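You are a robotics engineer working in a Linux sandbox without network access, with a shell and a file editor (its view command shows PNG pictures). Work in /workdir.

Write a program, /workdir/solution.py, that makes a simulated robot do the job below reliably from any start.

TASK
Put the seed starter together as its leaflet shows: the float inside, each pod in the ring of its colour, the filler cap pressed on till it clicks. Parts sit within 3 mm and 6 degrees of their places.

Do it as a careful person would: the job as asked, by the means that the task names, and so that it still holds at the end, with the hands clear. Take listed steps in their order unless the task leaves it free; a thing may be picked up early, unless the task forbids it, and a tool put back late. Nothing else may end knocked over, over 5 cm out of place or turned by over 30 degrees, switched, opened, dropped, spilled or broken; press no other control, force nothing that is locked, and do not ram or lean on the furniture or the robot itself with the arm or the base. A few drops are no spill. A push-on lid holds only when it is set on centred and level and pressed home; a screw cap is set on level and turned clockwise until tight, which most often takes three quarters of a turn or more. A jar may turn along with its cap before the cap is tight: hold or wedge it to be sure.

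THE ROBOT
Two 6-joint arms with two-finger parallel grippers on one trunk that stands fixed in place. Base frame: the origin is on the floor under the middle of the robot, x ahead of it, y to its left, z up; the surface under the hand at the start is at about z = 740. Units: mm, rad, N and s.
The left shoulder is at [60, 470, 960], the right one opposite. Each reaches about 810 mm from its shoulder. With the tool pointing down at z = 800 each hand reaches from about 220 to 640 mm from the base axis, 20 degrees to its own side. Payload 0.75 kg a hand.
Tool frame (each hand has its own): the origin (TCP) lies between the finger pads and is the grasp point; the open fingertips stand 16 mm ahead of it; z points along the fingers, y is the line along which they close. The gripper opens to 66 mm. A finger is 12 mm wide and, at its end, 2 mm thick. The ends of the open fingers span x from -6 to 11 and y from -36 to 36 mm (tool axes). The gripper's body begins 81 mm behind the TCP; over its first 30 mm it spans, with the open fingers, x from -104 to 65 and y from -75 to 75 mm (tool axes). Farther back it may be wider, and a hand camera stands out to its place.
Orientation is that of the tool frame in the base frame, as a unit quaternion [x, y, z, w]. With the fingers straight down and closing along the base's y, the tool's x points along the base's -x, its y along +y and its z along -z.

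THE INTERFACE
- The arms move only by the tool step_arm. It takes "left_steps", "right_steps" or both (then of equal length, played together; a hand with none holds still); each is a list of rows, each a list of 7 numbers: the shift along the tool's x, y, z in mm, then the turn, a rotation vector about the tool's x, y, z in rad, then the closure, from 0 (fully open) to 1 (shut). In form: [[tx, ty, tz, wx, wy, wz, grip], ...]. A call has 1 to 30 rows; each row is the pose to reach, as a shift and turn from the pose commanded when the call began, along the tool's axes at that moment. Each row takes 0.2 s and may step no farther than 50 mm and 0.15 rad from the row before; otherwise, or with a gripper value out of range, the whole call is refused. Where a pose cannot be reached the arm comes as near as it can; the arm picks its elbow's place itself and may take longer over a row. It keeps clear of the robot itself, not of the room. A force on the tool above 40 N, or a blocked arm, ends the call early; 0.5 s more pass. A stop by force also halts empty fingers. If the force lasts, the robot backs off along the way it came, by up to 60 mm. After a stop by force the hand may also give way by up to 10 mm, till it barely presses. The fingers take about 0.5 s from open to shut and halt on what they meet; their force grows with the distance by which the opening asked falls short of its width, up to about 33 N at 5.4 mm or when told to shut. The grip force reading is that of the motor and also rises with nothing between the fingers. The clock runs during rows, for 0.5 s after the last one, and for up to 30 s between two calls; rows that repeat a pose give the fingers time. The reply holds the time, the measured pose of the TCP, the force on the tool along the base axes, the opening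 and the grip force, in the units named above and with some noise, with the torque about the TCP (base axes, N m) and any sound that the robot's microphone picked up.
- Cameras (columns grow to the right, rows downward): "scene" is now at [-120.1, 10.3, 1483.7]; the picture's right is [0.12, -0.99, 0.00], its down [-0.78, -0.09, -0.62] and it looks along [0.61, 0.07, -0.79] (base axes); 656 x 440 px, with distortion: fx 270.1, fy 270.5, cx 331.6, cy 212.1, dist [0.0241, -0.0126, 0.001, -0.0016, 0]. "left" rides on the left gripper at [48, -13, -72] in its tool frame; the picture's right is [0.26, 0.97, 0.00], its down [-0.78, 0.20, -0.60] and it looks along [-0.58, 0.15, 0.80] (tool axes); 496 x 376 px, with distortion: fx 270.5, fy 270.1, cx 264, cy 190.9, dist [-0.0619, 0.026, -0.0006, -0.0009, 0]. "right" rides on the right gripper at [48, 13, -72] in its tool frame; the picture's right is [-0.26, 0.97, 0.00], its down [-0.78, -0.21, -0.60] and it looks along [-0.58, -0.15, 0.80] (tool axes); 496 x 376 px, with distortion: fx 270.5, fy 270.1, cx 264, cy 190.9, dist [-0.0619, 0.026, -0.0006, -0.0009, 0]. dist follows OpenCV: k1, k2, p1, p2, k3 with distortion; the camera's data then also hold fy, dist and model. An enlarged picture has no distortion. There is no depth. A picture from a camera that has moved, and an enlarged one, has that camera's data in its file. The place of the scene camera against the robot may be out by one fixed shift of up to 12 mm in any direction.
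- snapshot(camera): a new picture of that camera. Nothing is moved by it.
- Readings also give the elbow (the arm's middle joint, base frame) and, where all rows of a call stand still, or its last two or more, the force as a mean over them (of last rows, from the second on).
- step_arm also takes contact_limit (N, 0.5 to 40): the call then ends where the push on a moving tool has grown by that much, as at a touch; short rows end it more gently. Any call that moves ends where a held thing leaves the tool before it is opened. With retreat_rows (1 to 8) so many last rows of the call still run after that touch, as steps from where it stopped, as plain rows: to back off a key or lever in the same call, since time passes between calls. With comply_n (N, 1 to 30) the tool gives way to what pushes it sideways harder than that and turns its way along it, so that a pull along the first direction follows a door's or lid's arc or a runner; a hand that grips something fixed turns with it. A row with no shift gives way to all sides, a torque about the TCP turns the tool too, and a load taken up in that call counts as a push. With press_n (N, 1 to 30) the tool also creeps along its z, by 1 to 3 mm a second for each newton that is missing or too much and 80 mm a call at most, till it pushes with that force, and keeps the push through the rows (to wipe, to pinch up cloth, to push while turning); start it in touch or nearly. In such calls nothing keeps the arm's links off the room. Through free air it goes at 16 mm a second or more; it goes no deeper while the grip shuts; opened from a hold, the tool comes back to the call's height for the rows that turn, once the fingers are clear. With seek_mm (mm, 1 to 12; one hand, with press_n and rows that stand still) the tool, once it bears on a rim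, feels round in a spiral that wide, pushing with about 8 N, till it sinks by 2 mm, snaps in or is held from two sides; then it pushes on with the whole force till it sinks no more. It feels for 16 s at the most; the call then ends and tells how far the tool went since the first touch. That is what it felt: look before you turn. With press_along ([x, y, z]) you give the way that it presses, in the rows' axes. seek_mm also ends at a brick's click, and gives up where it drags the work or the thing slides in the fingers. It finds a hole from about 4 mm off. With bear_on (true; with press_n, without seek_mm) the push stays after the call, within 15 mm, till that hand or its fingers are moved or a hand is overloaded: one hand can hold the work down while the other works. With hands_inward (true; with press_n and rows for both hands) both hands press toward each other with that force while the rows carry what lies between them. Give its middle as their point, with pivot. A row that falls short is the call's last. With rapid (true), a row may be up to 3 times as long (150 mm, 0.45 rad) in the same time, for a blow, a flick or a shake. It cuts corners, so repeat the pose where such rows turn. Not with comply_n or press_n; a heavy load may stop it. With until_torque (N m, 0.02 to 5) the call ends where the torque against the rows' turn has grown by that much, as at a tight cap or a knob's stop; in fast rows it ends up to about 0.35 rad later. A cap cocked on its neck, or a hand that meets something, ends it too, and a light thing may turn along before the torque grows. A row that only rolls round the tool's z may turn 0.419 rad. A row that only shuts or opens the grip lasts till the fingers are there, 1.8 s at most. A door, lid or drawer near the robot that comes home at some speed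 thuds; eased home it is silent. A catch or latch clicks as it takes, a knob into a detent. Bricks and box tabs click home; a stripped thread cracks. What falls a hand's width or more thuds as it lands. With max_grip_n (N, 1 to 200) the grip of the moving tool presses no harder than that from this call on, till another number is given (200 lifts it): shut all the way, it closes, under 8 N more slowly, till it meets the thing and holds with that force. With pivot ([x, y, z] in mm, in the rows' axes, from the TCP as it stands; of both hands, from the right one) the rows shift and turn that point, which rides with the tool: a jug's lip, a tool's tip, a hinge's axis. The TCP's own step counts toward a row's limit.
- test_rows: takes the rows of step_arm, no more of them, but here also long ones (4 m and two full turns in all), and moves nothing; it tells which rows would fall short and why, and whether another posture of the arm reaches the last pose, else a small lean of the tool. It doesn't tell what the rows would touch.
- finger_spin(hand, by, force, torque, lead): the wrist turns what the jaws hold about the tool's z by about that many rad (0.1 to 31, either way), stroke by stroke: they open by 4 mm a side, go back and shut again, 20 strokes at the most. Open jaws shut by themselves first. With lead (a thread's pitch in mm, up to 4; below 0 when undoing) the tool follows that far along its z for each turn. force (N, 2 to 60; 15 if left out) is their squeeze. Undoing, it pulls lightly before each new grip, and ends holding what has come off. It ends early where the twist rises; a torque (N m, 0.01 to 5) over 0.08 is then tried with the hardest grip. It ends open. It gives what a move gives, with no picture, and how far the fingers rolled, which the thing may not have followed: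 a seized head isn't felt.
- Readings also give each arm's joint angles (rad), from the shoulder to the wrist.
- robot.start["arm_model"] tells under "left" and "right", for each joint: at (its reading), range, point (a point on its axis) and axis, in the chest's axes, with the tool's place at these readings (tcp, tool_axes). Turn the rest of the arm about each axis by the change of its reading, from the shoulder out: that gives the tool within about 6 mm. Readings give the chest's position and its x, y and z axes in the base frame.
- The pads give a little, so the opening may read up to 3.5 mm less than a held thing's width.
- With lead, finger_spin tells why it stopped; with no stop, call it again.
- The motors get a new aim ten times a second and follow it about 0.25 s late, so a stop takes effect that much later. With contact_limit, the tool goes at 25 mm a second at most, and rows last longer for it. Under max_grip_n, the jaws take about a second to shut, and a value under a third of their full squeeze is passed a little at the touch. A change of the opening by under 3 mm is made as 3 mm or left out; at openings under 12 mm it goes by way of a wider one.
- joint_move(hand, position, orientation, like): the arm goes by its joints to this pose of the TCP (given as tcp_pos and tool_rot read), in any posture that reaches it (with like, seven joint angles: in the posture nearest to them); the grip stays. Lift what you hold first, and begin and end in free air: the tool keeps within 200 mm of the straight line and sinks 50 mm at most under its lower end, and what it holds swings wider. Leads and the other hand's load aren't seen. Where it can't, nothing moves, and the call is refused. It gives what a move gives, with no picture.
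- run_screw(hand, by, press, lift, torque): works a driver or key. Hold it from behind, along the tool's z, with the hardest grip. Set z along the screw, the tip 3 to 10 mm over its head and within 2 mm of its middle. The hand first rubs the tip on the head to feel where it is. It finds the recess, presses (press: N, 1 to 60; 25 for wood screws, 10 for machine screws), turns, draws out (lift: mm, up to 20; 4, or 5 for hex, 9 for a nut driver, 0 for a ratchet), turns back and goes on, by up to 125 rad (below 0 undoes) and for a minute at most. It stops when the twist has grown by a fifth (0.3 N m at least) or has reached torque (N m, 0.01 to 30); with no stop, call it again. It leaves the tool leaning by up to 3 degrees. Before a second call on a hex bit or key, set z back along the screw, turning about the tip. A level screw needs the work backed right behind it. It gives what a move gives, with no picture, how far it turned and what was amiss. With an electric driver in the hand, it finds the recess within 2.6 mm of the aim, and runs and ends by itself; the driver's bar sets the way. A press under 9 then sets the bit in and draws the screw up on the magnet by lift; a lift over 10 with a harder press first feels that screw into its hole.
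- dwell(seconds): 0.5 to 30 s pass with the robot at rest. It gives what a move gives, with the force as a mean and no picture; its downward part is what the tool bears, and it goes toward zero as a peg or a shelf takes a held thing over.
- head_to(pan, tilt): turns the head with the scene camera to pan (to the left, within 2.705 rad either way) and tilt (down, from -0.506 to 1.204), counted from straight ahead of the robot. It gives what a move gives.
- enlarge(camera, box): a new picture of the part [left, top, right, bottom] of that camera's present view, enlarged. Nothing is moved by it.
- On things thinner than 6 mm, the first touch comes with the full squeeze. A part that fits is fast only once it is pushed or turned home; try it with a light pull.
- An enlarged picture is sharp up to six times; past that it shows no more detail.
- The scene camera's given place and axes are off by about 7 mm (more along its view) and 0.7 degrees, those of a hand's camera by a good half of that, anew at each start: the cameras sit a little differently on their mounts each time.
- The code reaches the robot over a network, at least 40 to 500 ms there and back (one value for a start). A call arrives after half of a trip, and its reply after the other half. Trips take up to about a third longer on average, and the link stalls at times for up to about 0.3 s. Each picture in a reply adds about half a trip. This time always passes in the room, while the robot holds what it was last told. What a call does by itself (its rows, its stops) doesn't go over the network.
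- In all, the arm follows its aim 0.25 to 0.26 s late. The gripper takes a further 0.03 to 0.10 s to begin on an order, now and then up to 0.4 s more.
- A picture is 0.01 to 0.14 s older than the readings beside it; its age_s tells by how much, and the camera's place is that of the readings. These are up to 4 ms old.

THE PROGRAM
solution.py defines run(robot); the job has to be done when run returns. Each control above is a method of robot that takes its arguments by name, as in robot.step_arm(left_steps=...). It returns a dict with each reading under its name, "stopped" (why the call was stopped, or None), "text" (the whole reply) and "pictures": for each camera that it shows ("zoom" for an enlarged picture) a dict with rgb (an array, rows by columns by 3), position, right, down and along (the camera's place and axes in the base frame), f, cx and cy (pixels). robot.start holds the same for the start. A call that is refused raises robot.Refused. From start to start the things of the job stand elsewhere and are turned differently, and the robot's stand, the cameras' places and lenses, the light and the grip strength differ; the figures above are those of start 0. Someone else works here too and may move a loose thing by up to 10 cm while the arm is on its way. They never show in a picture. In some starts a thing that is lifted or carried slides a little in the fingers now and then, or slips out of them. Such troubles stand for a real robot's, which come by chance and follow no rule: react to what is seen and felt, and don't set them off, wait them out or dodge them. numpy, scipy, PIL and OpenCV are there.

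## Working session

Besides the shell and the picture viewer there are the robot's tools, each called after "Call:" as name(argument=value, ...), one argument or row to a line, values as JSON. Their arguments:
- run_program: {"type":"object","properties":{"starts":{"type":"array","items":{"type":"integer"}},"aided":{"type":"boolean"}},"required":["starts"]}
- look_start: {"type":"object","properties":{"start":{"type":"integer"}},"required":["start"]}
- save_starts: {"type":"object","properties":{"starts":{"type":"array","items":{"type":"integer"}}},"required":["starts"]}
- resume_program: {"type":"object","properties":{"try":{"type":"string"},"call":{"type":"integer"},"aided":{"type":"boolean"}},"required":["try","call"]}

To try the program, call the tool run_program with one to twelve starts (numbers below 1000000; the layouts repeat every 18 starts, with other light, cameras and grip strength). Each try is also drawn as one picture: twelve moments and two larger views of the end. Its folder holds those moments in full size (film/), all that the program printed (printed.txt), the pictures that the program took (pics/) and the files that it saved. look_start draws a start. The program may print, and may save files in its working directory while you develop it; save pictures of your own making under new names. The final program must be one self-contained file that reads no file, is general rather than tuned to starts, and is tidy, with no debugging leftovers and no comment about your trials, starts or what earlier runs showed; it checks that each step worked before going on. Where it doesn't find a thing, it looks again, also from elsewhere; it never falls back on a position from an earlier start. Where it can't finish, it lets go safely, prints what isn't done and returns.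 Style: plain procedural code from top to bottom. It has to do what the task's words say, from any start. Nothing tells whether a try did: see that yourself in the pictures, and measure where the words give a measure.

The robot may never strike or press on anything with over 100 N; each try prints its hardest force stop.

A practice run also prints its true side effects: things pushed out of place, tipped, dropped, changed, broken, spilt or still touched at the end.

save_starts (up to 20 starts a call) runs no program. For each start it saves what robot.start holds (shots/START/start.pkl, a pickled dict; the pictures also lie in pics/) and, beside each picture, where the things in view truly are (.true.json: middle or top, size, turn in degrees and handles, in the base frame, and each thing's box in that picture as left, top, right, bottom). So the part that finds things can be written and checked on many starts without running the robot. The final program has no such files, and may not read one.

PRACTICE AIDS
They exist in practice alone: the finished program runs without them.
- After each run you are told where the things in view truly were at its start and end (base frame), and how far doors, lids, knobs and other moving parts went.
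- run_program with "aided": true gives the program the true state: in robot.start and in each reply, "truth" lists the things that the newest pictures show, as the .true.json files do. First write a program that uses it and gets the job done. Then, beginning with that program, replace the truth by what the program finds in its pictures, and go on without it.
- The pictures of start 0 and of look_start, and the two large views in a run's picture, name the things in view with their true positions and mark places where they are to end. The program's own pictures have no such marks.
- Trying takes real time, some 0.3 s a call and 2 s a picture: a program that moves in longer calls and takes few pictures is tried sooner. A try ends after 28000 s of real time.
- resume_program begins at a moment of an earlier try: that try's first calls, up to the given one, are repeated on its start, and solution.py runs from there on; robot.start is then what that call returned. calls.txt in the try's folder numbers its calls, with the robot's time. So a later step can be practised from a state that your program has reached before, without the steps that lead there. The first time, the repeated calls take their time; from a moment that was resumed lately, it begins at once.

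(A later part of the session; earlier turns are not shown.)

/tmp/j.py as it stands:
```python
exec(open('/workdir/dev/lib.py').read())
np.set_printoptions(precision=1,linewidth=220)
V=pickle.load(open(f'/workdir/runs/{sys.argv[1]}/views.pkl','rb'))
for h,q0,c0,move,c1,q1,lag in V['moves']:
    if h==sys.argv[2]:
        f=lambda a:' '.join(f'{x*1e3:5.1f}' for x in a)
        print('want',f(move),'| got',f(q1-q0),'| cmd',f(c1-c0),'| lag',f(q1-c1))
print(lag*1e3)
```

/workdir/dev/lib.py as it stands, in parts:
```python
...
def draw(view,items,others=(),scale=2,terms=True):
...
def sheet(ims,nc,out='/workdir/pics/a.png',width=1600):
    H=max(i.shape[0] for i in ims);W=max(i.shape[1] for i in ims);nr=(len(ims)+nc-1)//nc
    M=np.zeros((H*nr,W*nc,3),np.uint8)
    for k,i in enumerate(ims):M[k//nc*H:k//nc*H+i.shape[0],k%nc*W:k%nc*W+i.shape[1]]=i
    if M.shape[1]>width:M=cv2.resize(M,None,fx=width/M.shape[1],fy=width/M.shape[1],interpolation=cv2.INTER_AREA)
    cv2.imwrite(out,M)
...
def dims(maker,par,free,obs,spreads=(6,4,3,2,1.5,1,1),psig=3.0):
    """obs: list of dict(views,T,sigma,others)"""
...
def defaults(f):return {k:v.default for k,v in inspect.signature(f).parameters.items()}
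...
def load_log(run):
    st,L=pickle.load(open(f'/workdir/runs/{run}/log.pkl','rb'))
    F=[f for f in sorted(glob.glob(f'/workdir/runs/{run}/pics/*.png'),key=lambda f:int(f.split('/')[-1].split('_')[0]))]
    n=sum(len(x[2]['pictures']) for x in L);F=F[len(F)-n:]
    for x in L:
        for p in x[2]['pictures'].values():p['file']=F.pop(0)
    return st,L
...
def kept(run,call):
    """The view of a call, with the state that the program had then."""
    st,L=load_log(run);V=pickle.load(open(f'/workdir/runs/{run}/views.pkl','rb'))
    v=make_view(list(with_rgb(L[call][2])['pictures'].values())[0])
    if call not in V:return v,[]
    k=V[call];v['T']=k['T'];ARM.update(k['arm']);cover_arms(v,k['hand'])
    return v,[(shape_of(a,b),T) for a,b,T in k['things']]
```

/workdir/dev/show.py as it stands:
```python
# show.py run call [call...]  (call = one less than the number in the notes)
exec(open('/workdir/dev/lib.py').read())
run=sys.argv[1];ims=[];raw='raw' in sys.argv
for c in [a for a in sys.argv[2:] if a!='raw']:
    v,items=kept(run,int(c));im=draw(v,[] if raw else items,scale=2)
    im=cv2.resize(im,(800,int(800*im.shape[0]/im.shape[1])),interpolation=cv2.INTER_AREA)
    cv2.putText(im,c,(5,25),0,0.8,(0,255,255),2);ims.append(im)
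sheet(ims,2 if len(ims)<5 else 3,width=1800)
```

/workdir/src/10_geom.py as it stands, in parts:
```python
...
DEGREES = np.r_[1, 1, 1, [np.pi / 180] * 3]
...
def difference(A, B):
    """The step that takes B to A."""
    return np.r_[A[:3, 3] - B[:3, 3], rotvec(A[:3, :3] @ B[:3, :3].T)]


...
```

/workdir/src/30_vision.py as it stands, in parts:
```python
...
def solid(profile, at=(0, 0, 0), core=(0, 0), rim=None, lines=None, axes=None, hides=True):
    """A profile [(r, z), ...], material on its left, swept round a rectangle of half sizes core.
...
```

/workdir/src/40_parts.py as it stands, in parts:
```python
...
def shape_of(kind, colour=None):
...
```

Call:
run_program(
  starts=[20],
)

```text
start 20: the program ran to its end; ended at 236 s after 156 calls; force stops 1, the hardest at 42 N; side effects: ss deck is still touched; ss cap is still touched; picture: runs/013_start20/film.png
truly, at the start (base frame, mm): seed starter tank middle [531.0, 20.0, 782.0], turned -94.0 degrees; level float middle [459.0, -356.0, 790.0], turned -73.0 degrees; grow deck middle [467.0, 386.0, 754.0], turned -88.0 degrees; red seed pod middle [676.0, -254.0, 785.0], turned -90.0 degrees; pod dome middle [440.0, -172.0, 755.0], turned -81.0 degrees; blue seed pod middle [608.0, -321.0, 785.0], turned -90.0 degrees; pod dome middle [349.0, -248.0, 755.0], turned -82.0 degrees; yellow seed pod middle [677.0, -186.0, 785.0], turned -90.0 degrees; pod dome middle [360.0, -343.0, 755.0], turned -69.0 degrees; yellow seed pod middle [608.0, -253.0, 785.0], turned -90.0 degrees; pod dome middle [511.0, -199.0, 755.0], turned -84.0 degrees; red seed pod middle [609.0, -185.0, 785.0], turned -90.0 degrees; pod dome middle [468.0, -265.0, 755.0], turned -75.0 degrees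; blue seed pod middle [676.0, -322.0, 785.0], turned -90.0 degrees; pod dome middle [535.0, -351.0, 755.0], turned -118.0 degrees; lamp post middle [661.0, -385.0, 847.0], turned -90.0 degrees
truly, at the end (base frame, mm): seed starter tank middle [332.0, 20.0, 782.0], turned -89.0 degrees; level float middle [355.0, -80.0, 798.0], turned 138.0 degrees; grow deck middle [313.0, 19.0, 831.0], turned -89.0 degrees; red seed pod middle [676.0, -254.0, 785.0], turned -90.0 degrees; pod dome middle [440.0, -172.0, 755.0], turned -81.0 degrees; blue seed pod middle [608.0, -321.0, 785.0], turned -90.0 degrees; pod dome middle [349.0, -248.0, 755.0], turned -82.0 degrees; yellow seed pod middle [677.0, -186.0, 785.0], turned -90.0 degrees; pod dome middle [360.0, -343.0, 755.0], turned -69.0 degrees; yellow seed pod middle [608.0, -253.0, 785.0], turned -90.0 degrees; pod dome middle [511.0, -199.0, 755.0], turned -84.0 degrees; red seed pod middle [609.0, -185.0, 785.0], turned -90.0 degrees; pod dome middle [468.0, -265.0, 755.0], turned -75.0 degrees; blue seed pod middle [676.0, -322.0, 785.0], turned -90.0 degrees; pod dome middle [535.0, -351.0, 755.0], turned -118.0 degrees; lamp post middle [661.0, -385.0, 847.0], turned -90.0 degrees
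Traceback (most recent call last):
  File "solution.py", line 1550, in run
    _run(Logged(robot))
    ~~~~^^^^^^^^^^^^^^^
  File "solution.py", line 1492, in run
    fit_next(robot, missing[0])
    ~~~~~~~~^^^^^^^^^^^^^^^^^^^
  File "solution.py", line 1474, in fit_next
    return put_in(robot, hand, base, spot)
  File "solution.py", line 1404, in put_in
    follow(robot, hand, [q] * 3, force, tip)
    ~~~~~~^^^^^^^^^^^^^^^^^^^^^^^^^^^^^^^^^^
  File "solution.py", line 218, in follow
    play(robot, hand, commands)
    ~~~~^^^^^^^^^^^^^^^^^^^^^^^
  File "solution.py", line 198, in play
    raise Setback(f"the {hand} arm was stopped: {reply['stopped']}")
<run_path>.Setback: the right arm was stopped: stopped in row 3 (right hand): the force on the tool passed its limit at 42 N (the readings are from after the stop); the commanded pose is now the measured one
```

```bash
cd /workdir; grep -v "found\|settle\|locate\|assembly\|mount\|travel\|look_at\|observe" runs/013_start20/notes.txt | cut -c1-200
```

```text
[20 16s] level [0.0 0.0 10.3 0.2 0.6 0.0]
[20 16s] rings (red blue yellow yellow red blue)
[20 16s] ===== float
[20 16s] plan tank 7.81 left
[30 42s] shut tank 9.90 20.00
[40 55s] ===== float
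[40 55s] plan float [460.8 -359.2 740.0] 9.58 right 0.00
[47 72s] shut float 10.70 19.70
[60 96s] lined [-0.6 0.5 -1.1 -0.1 0.1 -0.2]
[61 99s] enter (1.27 7.06 0.05) [0.0 0.6 1.3]
[62 101s] down (1.76 1.37 0.28) [-3.4 -4.3 9.2]
[64 101s] seen 0.72 -0.01 0.54
[68 108s] left [-0.6 -0.7 -0.4 -0.7 -0.4 -0.1]
[75 115s] ===== deck
[75 115s] plan deck [464.8 383.6 740.9] 8.98 left 10.00
[85 135s] shut deck 13.70 19.60
[96 150s] lined [-0.3 -1.6 1.9 -0.4 -0.3 0.2]
[100 154s] lined [0.4 2.1 -0.4 -0.0 -0.6 -0.5]
[105 159s] lined [-0.5 -1.6 -1.1 -0.4 -0.3 0.1]
[111 165s] lined [0.1 1.4 3.1 -0.1 -0.8 -0.3]
[112 169s] enter (1.80 4.89 0.19) [-1.1 0.9 13.9]
[113 173s] wiggled (0.34 0.78 0.28) [2.7 -6.3 3.6]
[114 175s] down (0.51 0.78 0.27) [-5.1 7.0 11.2]
[116 175s] seen 0.21 1.10 0.32
[120 181s] left [0.6 0.1 0.6 -0.1 0.2 -0.2]
[127 186s] ===== cap
[127 186s] plan cap [482.3 -474.7 740.1] 9.60 right 0.00
[134 203s] shut cap 38.50 19.80
[144 216s] lined [-1.9 -0.5 1.7 -0.3 -0.8 -0.5]
[147 219s] lined [0.6 0.0 1.6 0.6 -1.4 0.9]
[148 223s] enter (3.08 10.99 0.39) [-2.1 -3.1 16.3]
[149 227s] wiggled (1.77 5.20 0.65) [-1.3 -2.6 1.5]
[150 229s] down (1.47 0.49 0.15) [-0.5 -1.0 15.4]
[152 229s] seen 2.87 1.67 2.00
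[153 232s] !! step_arm None (heard: snap)
[153 232s] press 6 (2.95 -0.62 1.94) [-1.1 -3.9 24.3]  pan, tilt: [0.0, 0.852]
heard: snap
[154 233s] press 10 (3.04 -0.75 2.26) [0.0 4.3 22.8]  pan, tilt: [0.0, 0.852]
[155 235s] press 15 (2.94 -0.75 2.26) [0.4 1.4 30.5]  pan, tilt: [0.0, 0.852]
[156 236s] !! step_arm stopped in row 3 (right hand): the force on the tool passed its limit at 42 N (the readings are from after the stop); the commanded pose is now the measured one (stopped in row 
[156 236s] real 177.69 cpu 20.67
```

```bash
cd /workdir; awk -F'[][ ]' '($2>=86 && $2<=116) || ($2>=136 && $2<=152)' runs/013_start20/notes.txt | grep -v "assembly" | cut -c1-150; python3 /tmp/j.py 013_start20 right
```

```text
[86 137s] travel left [314.4 15.8 898.9] height 889.75 spare -2.46 (30 25)
[89 142s] locate 3 [0.1 -3.5 4.8 -2.5 -1.5 2.4] 0.71 5
[89 142s] observe [-1.0 -5.6 3.8 -2.1 -0.3 1.1] [-0.0 -0.3 -0.6 0.1 -0.1 -0.1] [0.0 -0.0 -0.0 0.0 0.0 -0.0] ((0.86 344) (0.98 683) (0.00 0) (0.57 201)
[91 147s]   settle [1.1 -0.4 1.6 -0.2 -0.4 0.2]
[92 148s]   settle [0.5 -0.7 3.0 -0.1 -0.1 0.1]
[93 149s]   settle [0.9 -2.0 3.5 -0.4 -0.3 0.1]
[94 150s]   settle [0.2 -0.8 2.0 -0.0 0.0 -0.2]
[96 150s] observe [0.1 -0.5 0.2 0.3 0.3 -0.1] [0.0 0.0 0.0 0.1 -0.0 0.1] [0.0 0.0 0.1 -0.0 -0.0 -0.0] ((0.87 346) (0.89 597) (0.80 21) (0.68 344)) sd 
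[96 150s] lined [-0.3 -1.6 1.9 -0.4 -0.3 0.2]
[96 150s]   settle [-0.3 -1.6 1.9 -0.4 -0.3 0.2]
[97 153s]   settle [-0.6 -0.2 -2.9 -0.1 -0.0 0.2]
[98 154s]   settle [0.2 0.8 -1.8 0.2 -0.4 -0.2]
[100 154s] observe [-0.5 0.3 -1.2 0.2 0.2 0.2] [-0.0 -0.0 -0.0 -0.0 0.0 -0.0] [0.0 -0.1 0.1 -0.0 -0.0 -0.0] ((0.87 348) (0.86 591) (0.76 19) (0.74 367
[100 154s] lined [0.4 2.1 -0.4 -0.0 -0.6 -0.5]
[100 154s]   settle [0.4 2.1 -0.4 -0.0 -0.6 -0.5]
[101 157s]   settle [0.6 -1.6 3.2 -0.9 -0.6 0.0]
[102 158s]   settle [0.1 -1.5 3.5 -1.0 -0.5 0.6]
[103 159s]   settle [0.0 -0.5 -0.6 -0.6 -0.4 -0.1]
[105 159s] observe [0.6 -0.1 0.6 -0.2 -0.2 -0.2] [0.0 0.0 0.0 -0.0 0.0 0.0] [0.1 -1.2 0.1 0.0 0.0 0.1] ((0.87 349) (0.89 606) (0.80 20) (0.68 340)) sd
[105 159s] lined [-0.5 -1.6 -1.1 -0.4 -0.3 0.1]
[105 159s]   settle [-0.5 -1.6 -1.1 -0.4 -0.3 0.1]
[106 162s]   settle [0.9 -0.5 -1.7 -0.0 -0.7 -0.2]
[107 163s]   settle [-0.3 1.0 -1.8 0.4 -0.3 0.3]
[108 164s]   settle [-0.5 1.2 1.2 0.3 -0.4 0.3]
[109 165s]   settle [-0.2 0.1 2.3 0.1 -0.6 -0.2]
[111 165s] observe [-0.4 -0.1 -0.7 0.2 0.2 0.1] [-0.0 -0.0 -0.0 -0.0 -0.0 -0.0] [0.0 -0.1 0.1 -0.0 -0.0 -0.0] ((0.87 347) (0.83 563) (0.75 21) (0.71 3
[111 165s] lined [0.1 1.4 3.1 -0.1 -0.8 -0.3]
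[112 169s] enter (1.80 4.89 0.19) [-1.1 0.9 13.9]
[113 173s] wiggled (0.34 0.78 0.28) [2.7 -6.3 3.6]
[114 175s] down (0.51 0.78 0.27) [-5.1 7.0 11.2]
[116 175s] observe [-0.0 0.1 -0.1 0.0 -0.4 0.1] [-0.2 0.0 0.4 0.1 0.7 0.1] [0.0 -0.0 -0.0 -0.0 0.0 -0.0] ((0.92 368) (0.74 418) (0.61 94) (0.86 437)) 
[116 175s] seen 0.21 1.10 0.32
[138 209s] locate 1 [-5.0 1.4 -2.2 0.5 0.7 -0.3] 0.87 507
[138 209s] observe [0.2 -0.3 0.1 0.3 0.0 0.2] [-0.0 -0.2 0.2 -3.7 -1.8 -0.9] [0.0 -0.0 0.0 0.0 0.0 -0.0] ((0.98 80) (0.88 15) (0.75 272) (0.87 1085)) 
[139 213s]   settle [-1.2 -1.2 -0.4 -0.1 0.1 0.3]
[140 214s]   settle [1.1 1.6 0.9 0.5 -0.6 -0.3]
[141 215s]   settle [0.6 1.1 1.2 0.3 -0.5 -0.1]
[142 216s]   settle [-1.0 -0.1 2.2 0.0 -0.0 -0.2]
[144 216s] observe [1.0 0.5 0.3 0.3 -0.3 -0.3] [-0.2 -0.0 0.3 0.1 1.1 0.6] [-0.1 -0.0 0.0 0.0 0.0 -0.0] ((0.94 78) (1.00 16) (0.72 268) (0.86 1133)) s
[144 216s] lined [-1.9 -0.5 1.7 -0.3 -0.8 -0.5]
[144 216s]   settle [-1.9 -0.5 1.7 -0.3 -0.8 -0.5]
[145 219s]   settle [0.5 -0.9 1.5 -0.3 -1.4 0.0]
[147 219s] observe [-0.2 -0.8 -0.0 -0.1 0.1 0.2] [0.0 -0.0 -0.0 -0.8 -0.2 -1.0] [0.0 -0.0 0.0 0.0 -0.0 0.0] ((0.96 80) (1.00 17) (0.69 259) (0.86 1124
[147 219s] lined [0.6 0.0 1.6 0.6 -1.4 0.9]
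[148 223s] enter (3.08 10.99 0.39) [-2.1 -3.1 16.3]
[149 227s] wiggled (1.77 5.20 0.65) [-1.3 -2.6 1.5]
[150 229s] down (1.47 0.49 0.15) [-0.5 -1.0 15.4]
[152 229s] observe [0.7 0.5 -0.5 0.2 0.0 -0.1] [0.4 -0.4 1.6 -0.5 -2.0 -0.8] [-0.3 -0.4 -0.0 0.0 -0.0 0.0] ((0.98 80) (1.00 12) (0.51 189) (0.79 1058)
[152 229s] seen 2.87 1.67 2.00
want   0.0   0.0   0.0   3.1   5.7   0.0 | got   2.0   4.0   2.0   2.0   7.0   9.0 | cmd   0.0   0.0   0.0  10.4  15.2   0.0 | lag  -3.5  10.2  -1.0  -3.4  -3.6   3.4
want   0.0  -6.2   0.0  -3.6   0.0  -9.8 | got   0.0   0.0   0.0  -4.0   5.0 -14.0 | cmd   0.0 -23.4   0.0 -10.1   0.0  -9.8 | lag  -3.5  33.6  -1.0   2.7   1.4  -0.8
want   0.0   0.0   0.0   0.0 -10.7   6.6 | got   0.0   0.0   5.0  -1.0 -17.0  11.0 | cmd   0.0   0.0   0.0   0.0 -14.3   8.6 | lag  -3.5  33.6   4.0   1.7  -1.4   1.6
want   0.0  -5.0   0.0   0.0   0.0   0.0 | got   0.0   0.0   0.0   0.0   5.0   0.0 | cmd   0.0  -5.0   0.0   0.0   0.0   0.0 | lag  -3.5  38.6   4.0   1.7   3.6   1.6
want   0.0  -8.4   0.0   0.0   0.0  -5.2 | got   0.0  -9.0   0.0  -2.0  -2.0  -2.0 | cmd   0.0  -8.4   0.0   0.0   0.0  -5.2 | lag  -3.5  38.0   4.0  -0.3   1.6   4.8
want   0.0   0.0   0.0   0.0   7.5  -3.4 | got  -2.0   1.0   5.0   7.0   9.0 -15.0 | cmd   0.0   0.0   0.0   0.0  17.3  -3.4 | lag   0.2   8.7   1.0   2.7  -1.0  -2.8
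want   0.0   0.0   0.0   0.0  -9.0   2.7 | got   0.0   0.0   0.0   0.0  -3.0   3.0 | cmd   0.0   0.0   0.0   0.0 -15.9   2.7 | lag   0.2   8.7   1.0   2.7  11.9  -2.4
want   0.0   0.0   0.0   0.0  -5.6   0.0 | got   0.0   2.0   0.0  -4.0 -11.0   0.0 | cmd   0.0   0.0   0.0   0.0  -5.6   0.0 | lag   0.2  10.7   1.0  -1.3   6.5  -2.4
want   0.0  -3.7   0.0   6.8   8.8   3.5 | got   0.0   0.0   0.0  11.0   5.0   4.0 | cmd   0.0 -23.3   0.0   8.2  17.8   3.5 | lag   0.2  34.0   1.0   1.5  -6.2  -1.9
[[-3.3  5.1  1.1 -2.7 -2.5 -1.3]
 [ 1.8 30.3 13.3  3.2  5.9  3.3]]
```

```bash
cd /workdir; cat >> /tmp/k.py <<'E'
    for x,y in D['right'][-8:]:print(x*1e3,y)
E
python3 /tmp/k.py 013_start20 | tail -16; python3 dev/show.py 013_start20 145 146 150 151
```

```text
  j 5 kp 0.6 zero -21.6 mrad res 0.03 tau range [-0.04  0.07] lag [-11.17   8.09]
013_start20 right 38
  j 0 kp 25.4 zero -2.5 mrad res 0.26 tau range [-0.37  0.42] lag [-5.2   3.49]
  j 1 kp 157.7 zero 17.3 mrad res 1.76 tau range [-10.     1.32] lag [-22.7   35.83]
  j 2 kp 229.9 zero 4.2 mrad res 1.11 tau range [-4.84  1.1 ] lag [-11.66  12.32]
  j 3 kp 21.1 zero -1.1 mrad res 0.14 tau range [-0.17  0.25] lag [-3.68  5.74]
  j 4 kp 55.3 zero 2.8 mrad res 0.57 tau range [-1.2   1.03] lag [-6.6  11.55]
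  j 5 kp 8.5 zero -3.4 mrad res 0.04 tau range [-0.05  0.15] lag [-6.81  7.91]
[ 0.63  9.82  2.21 -0.65  6.2  -4.49] [ 0.28 -0.07  0.27  0.15  0.33  0.03]
[ 0.61 33.09  2.2   2.2  -6.55 -4.02] [ 0.23  0.11 -1.95  0.06 -1.52 -0.02]
[ -1.85  -5.86 -10.94   5.6   22.3    3.11] [ 0.07 -6.43 -2.55  0.21  1.08  0.08]
[-3.79  4.06 12.32  2.45 -3.28 -6.53] [-0.1  -0.35  0.63 -0.01  0.56  0.03]
[ -5.85 -11.86  -4.55  -1.4    8.64  -5.01] [ 0.03 -6.42 -3.3   0.09  0.43 -0.05]
[ -3.84 -29.26 -10.5    4.84   5.4    2.15] [-0.57 -9.95 -4.48  0.02  1.02  0.15]
[  6.21 -21.55 -15.75   8.31  -6.91  14.5 ] [  0.71 -10.24  -6.88   0.7   -0.52   0.27]
[  6.23 -49.42 -22.28   6.56  -7.94  14.64] [  0.01 -13.43  -8.09   0.3   -0.16   0.16]
```

View /workdir/pics/a.png

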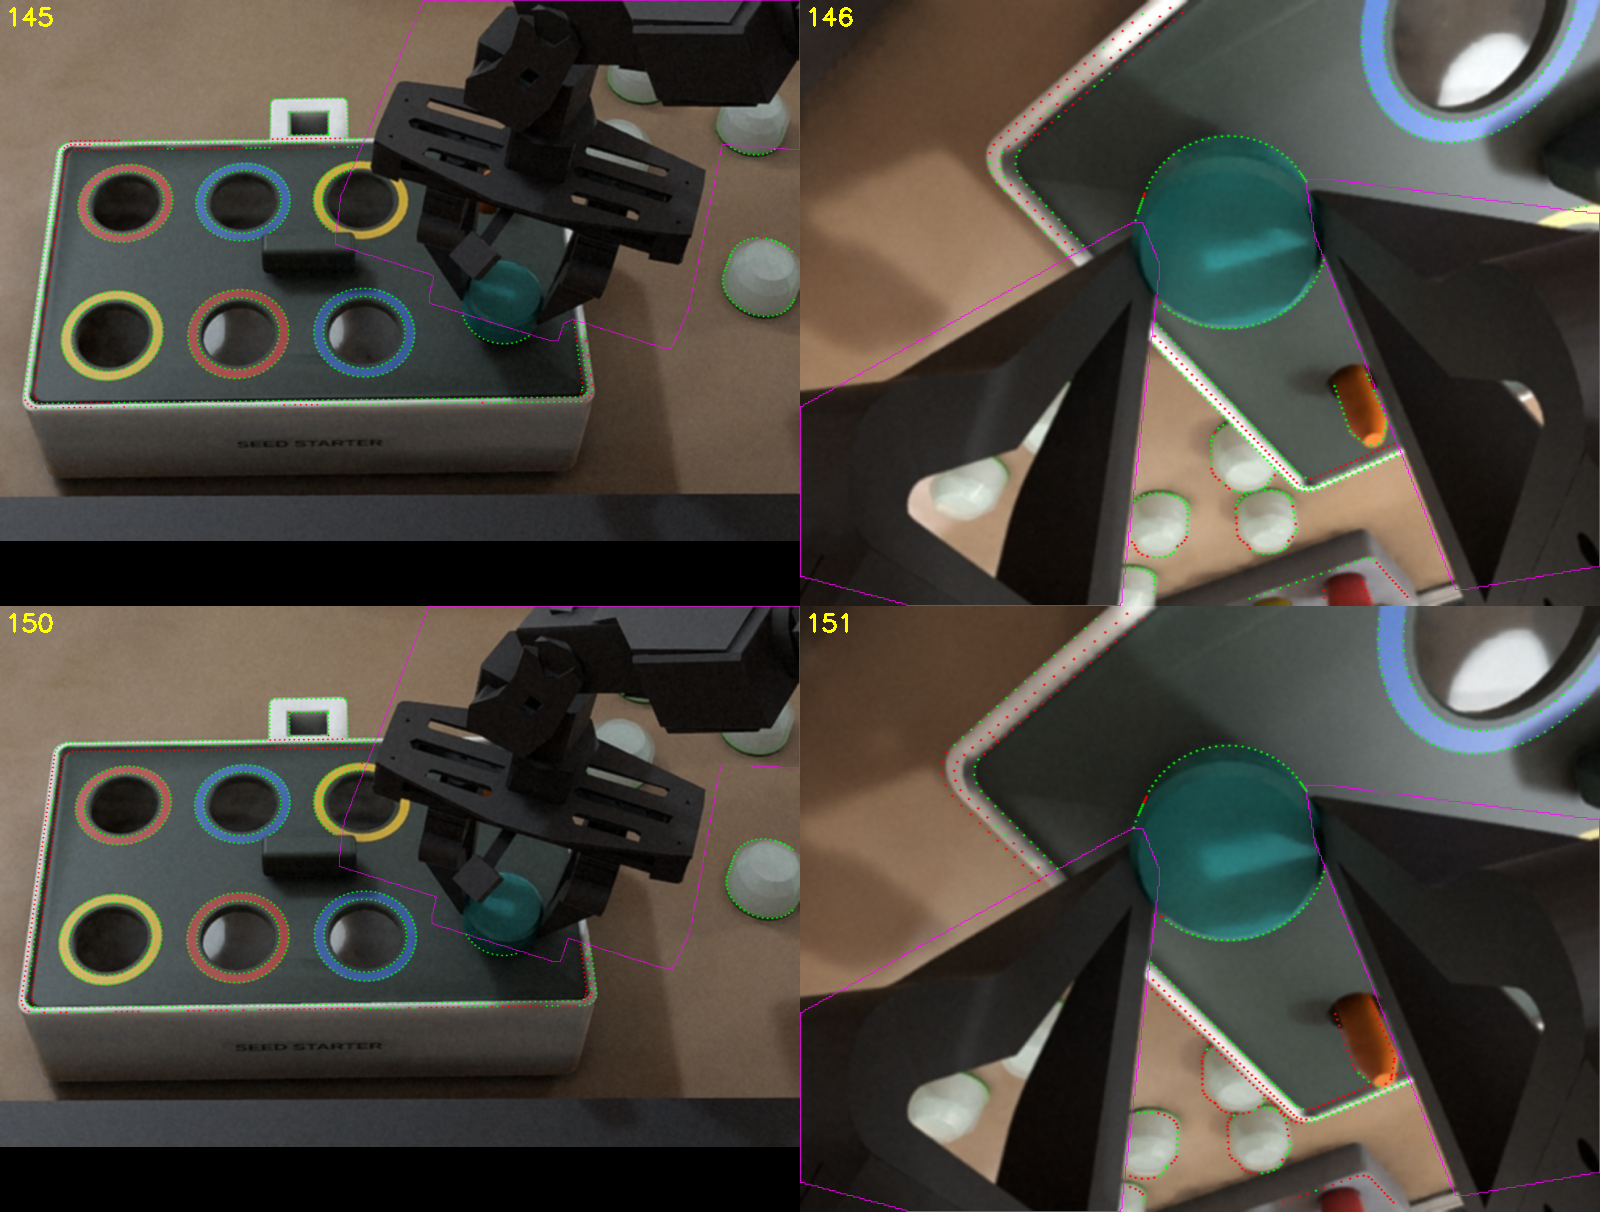

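```bash
cd /workdir; cat > /tmp/d.py <<'E'
exec(open('/workdir/dev/lib.py').read())
C=['red','blue','yellow','yellow','red','blue']
def maker(nx=-38,ny=-100,nz=6.5,r=20.5,h=15,b=2):
    return shape_of('deck',C)+[solid([(0, 0), (r, 0), (r, h-b), (r-b, h), (0, h)],(nx,ny,nz), rim="teal")]
obs=[]
st,L=load_log('012_start20')
for c in (175,195,196,200,212,213,216,235,236):
    try:v,it=kept('012_start20',c)
    except Exception as e:print(c,e);continue
    if it:obs.append(dict(views=[v],T=it[1][1],sigma=[3,3,3,2,2,2],others=[it[0]]+[x for x in it[7:13]]))
p=dims(maker,defaults(maker),['nx','ny','nz','r','h'],obs,spreads=(6,4,3,2,1.5,1,1))
for o in obs:print(difference(o['T'],o['prior'])/DEGREES)
sheet([cv2.resize(draw(o['views'][0],[(maker(**p),o['T'])],o['others']),(600,450)) for o in obs],3,width=1800)
E
python3 /tmp/d.py
```

```text
2741/3736 nx=-38.00(3.00) ny=-100.00(3.00) nz=6.50(3.00) r=20.50(3.00) h=15.00(3.00)
[ 0.48  0.5  -0.41 -2.11 -1.52 -0.09]
[-4.15 -0.18  6.94  0.08  0.64  0.12]
[-1.26  0.32  1.19  1.68  0.58  0.34]
[-3.34 -0.03  5.79  0.19  0.56  0.04]
[-1.85  1.24  2.28  0.08 -0.14  0.46]
[-0.53  0.05 -0.52  0.27 -0.65 -0.28]
[ 0.2  -3.31  2.83  1.93 -0.72  1.06]
[  7.97   5.07 -18.19   2.26   0.59   1.38]
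[ 0.43 -2.31 -1.85  3.31 -2.05  0.89]
```

View /workdir/pics/a.png

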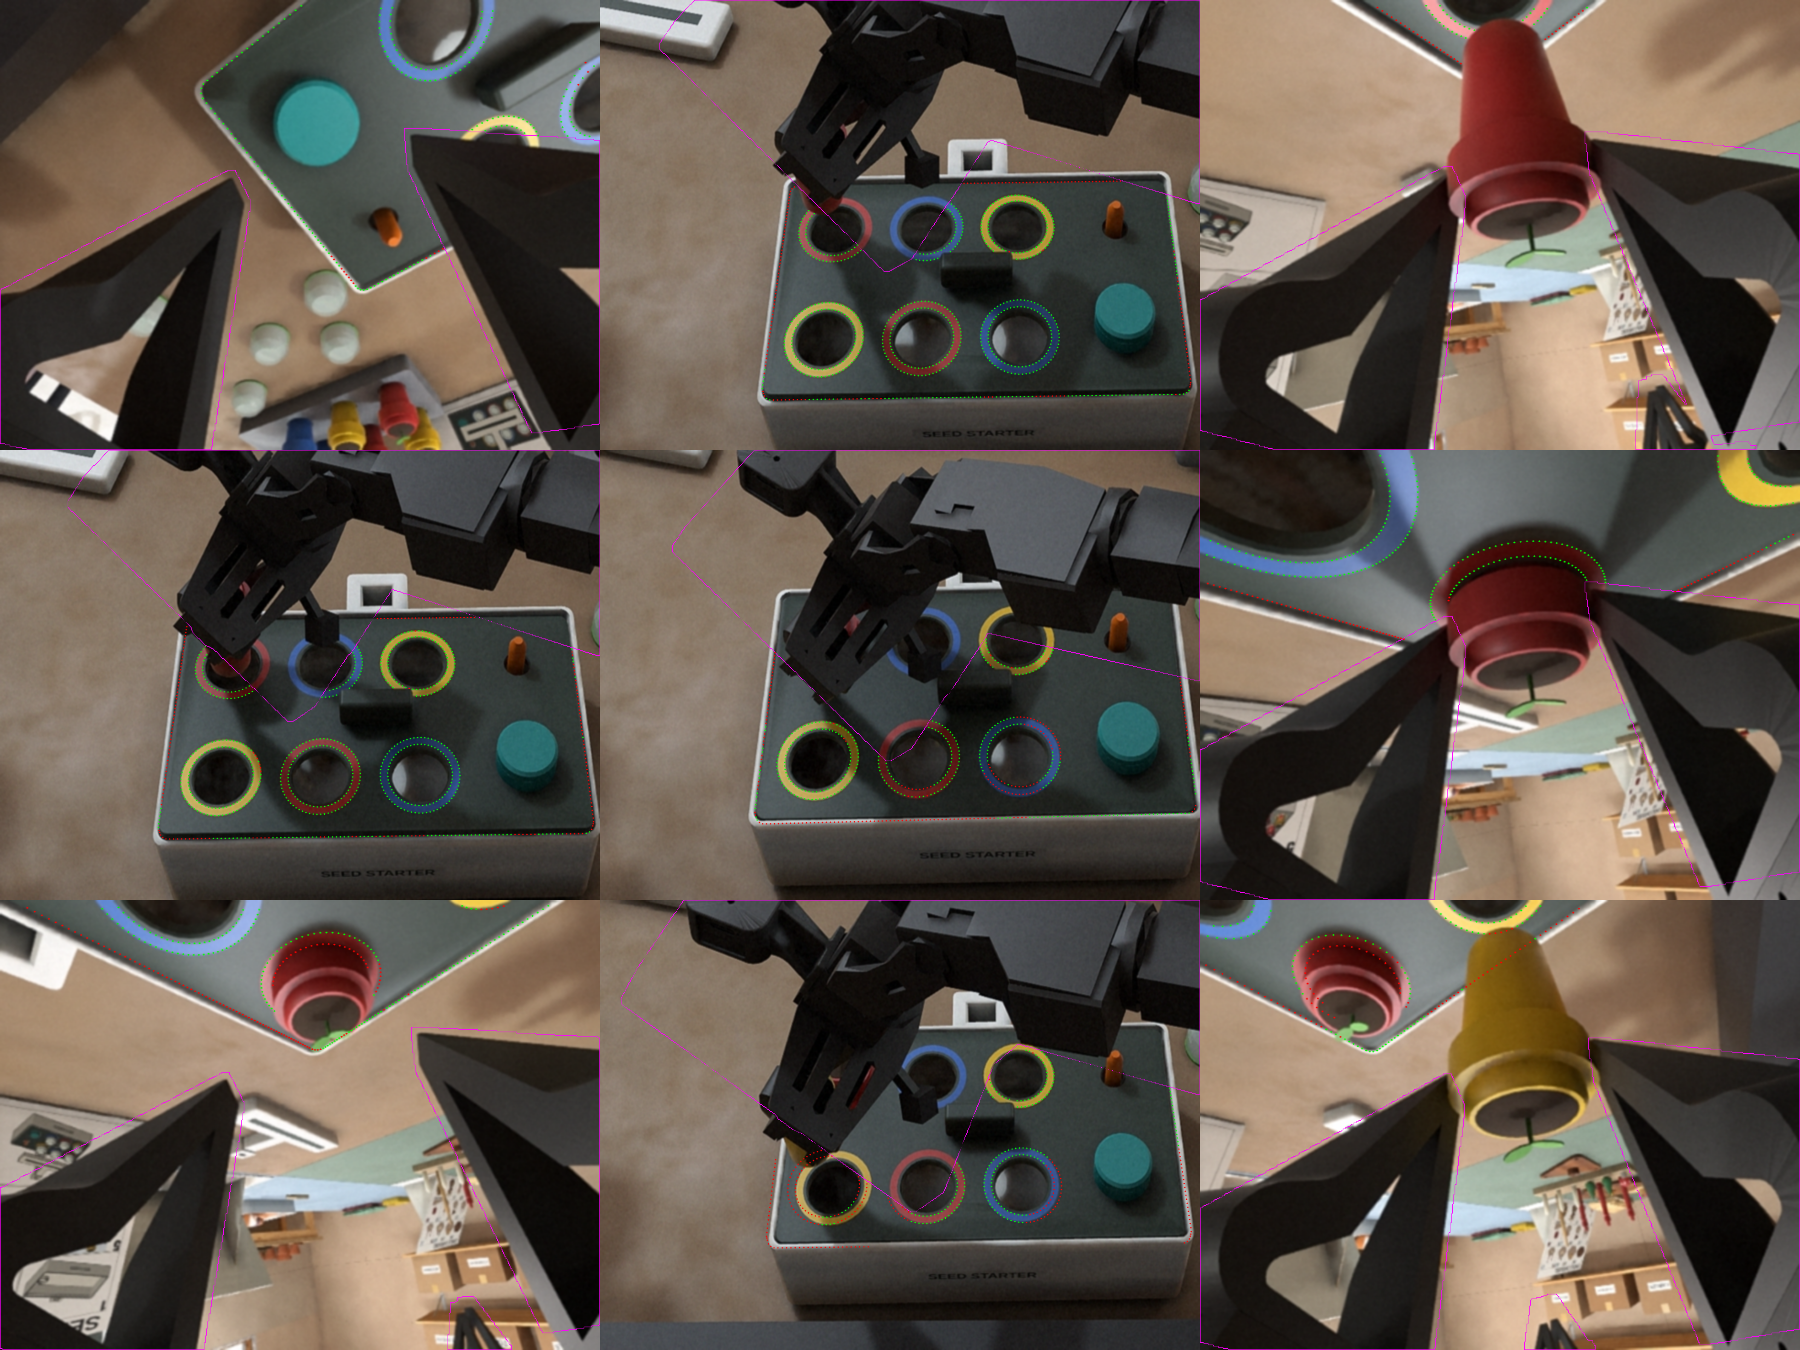

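```bash
cd /workdir; ls; wc -l src/*.py dev/*; cat dev/build.sh; cat dev/hooks.py; cat dev/show.py
```

```text
dev
pics
runs
shots
solution.py
src
start0
   79 src/10_geom.py
  188 src/20_arm.py
  335 src/30_vision.py
   91 src/40_parts.py
  125 src/50_views.py
  270 src/60_world.py
  135 src/70_moves.py
  272 src/80_job.py
   56 dev/base.py
   23 dev/base2.py
    5 dev/build.sh
   21 dev/e1.py
   40 dev/e2.py
   22 dev/e3.py
   40 dev/e4.py
    6 dev/e5.py
   60 dev/hooks.py
   23 dev/kin.py
   92 dev/lib.py
   11 dev/mont.py
    8 dev/show.py
   33 dev/util.py
 1935 total
#!/bin/bash
# build.sh [python line]  -> development build ; build.sh final -> clean build
cd /workdir
if [ "$1" = final ]; then cat src/*.py | grep -v '#D$' > solution.py; else (cat src/*.py dev/hooks.py; echo "$1") > solution.py; fi
python3 -m py_compile solution.py && rm -rf __pycache__


# ---- development hooks
import pickle, time, traceback
np.set_printoptions(suppress=True, precision=2, linewidth=220)
DEV = dict(log=[], clock=0.0, t0=time.time(), n=0)


def short(x):
    if isinstance(x, (float, np.floating)):
        return f"{x:.2f}"
    if isinstance(x, np.ndarray):
        return "[" + " ".join(f"{v:.1f}" for v in x.ravel()) + "]"
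    if isinstance(x, (list, tuple)):
        return "(" + " ".join(str(short(v)) for v in x) + ")"
    return x


def note(*a):
    print(f"[{len(DEV['log'])} {DEV['clock']:.0f}s]", *[short(x) for x in a], flush=True, file=DEV["file"])


def keep_picture(view, hand=None):
    """Remembers the state beside a picture, so that it can be drawn afterwards."""
    call = max(k for k, (n, a, r) in enumerate(DEV["log"]) if a.get("camera") == (hand or "scene"))
    DEV["views"][call] = dict(T=tool(hand) @ ARM[hand]["mount"] if hand else view["T"], hand=hand,
                              things=[(t["kind"], t["colour"], t["T"].copy()) for t in known()],
                              arm={h: dict(ARM[h], held=bool(ARM[h]["held"])) for h in HANDS})


class Logged:
    def __init__(self, robot):
        self.robot, self.start, self.Refused = robot, robot.start, robot.Refused

    def __getattr__(self, name):
        def call(**k):
            r = getattr(self.robot, name)(**k)
            DEV["clock"] = r.get("clock", DEV["clock"])
            DEV["log"].append((name, k, dict(r, pictures={c: {a: b for a, b in p.items() if a != "rgb"} for c, p in r["pictures"].items()})))
            if name not in ("snapshot", "enlarge"):
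                ex = [x for x in r["text"].split("\n") if not x.startswith(("clock", "left_", "right_", "chest", "head", "left joints", "right joints", "stops so"))]
                if ex or r["stopped"]:
                    note("!!", name, r["stopped"], ex)
            return r
        return call


_run = run


def run(robot):
    DEV.update(log=[], views={}, t0=time.time(), file=open("notes.txt", "w") if not DEV.get("replay") else None)
    c0 = time.process_time()
    try:
        _run(Logged(robot))
    except Exception:
        print(traceback.format_exc())
    note("real", time.time() - DEV["t0"], "cpu", time.process_time() - c0)
    DEV.get("replay") or pickle.dump((dict(robot.start, pictures={}), DEV["log"]), open("log.pkl", "wb"))
    DEV.get("replay") or pickle.dump(dict(DEV["views"], moves=DEV.get("moves")), open("views.pkl", "wb"))
# show.py run call [call...]  (call = one less than the number in the notes)
exec(open('/workdir/dev/lib.py').read())
run=sys.argv[1];ims=[];raw='raw' in sys.argv
for c in [a for a in sys.argv[2:] if a!='raw']:
    v,items=kept(run,int(c));im=draw(v,[] if raw else items,scale=2)
    im=cv2.resize(im,(800,int(800*im.shape[0]/im.shape[1])),interpolation=cv2.INTER_AREA)
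    cv2.putText(im,c,(5,25),0,0.8,(0,255,255),2);ims.append(im)
sheet(ims,2 if len(ims)<5 else 3,width=1800)
```

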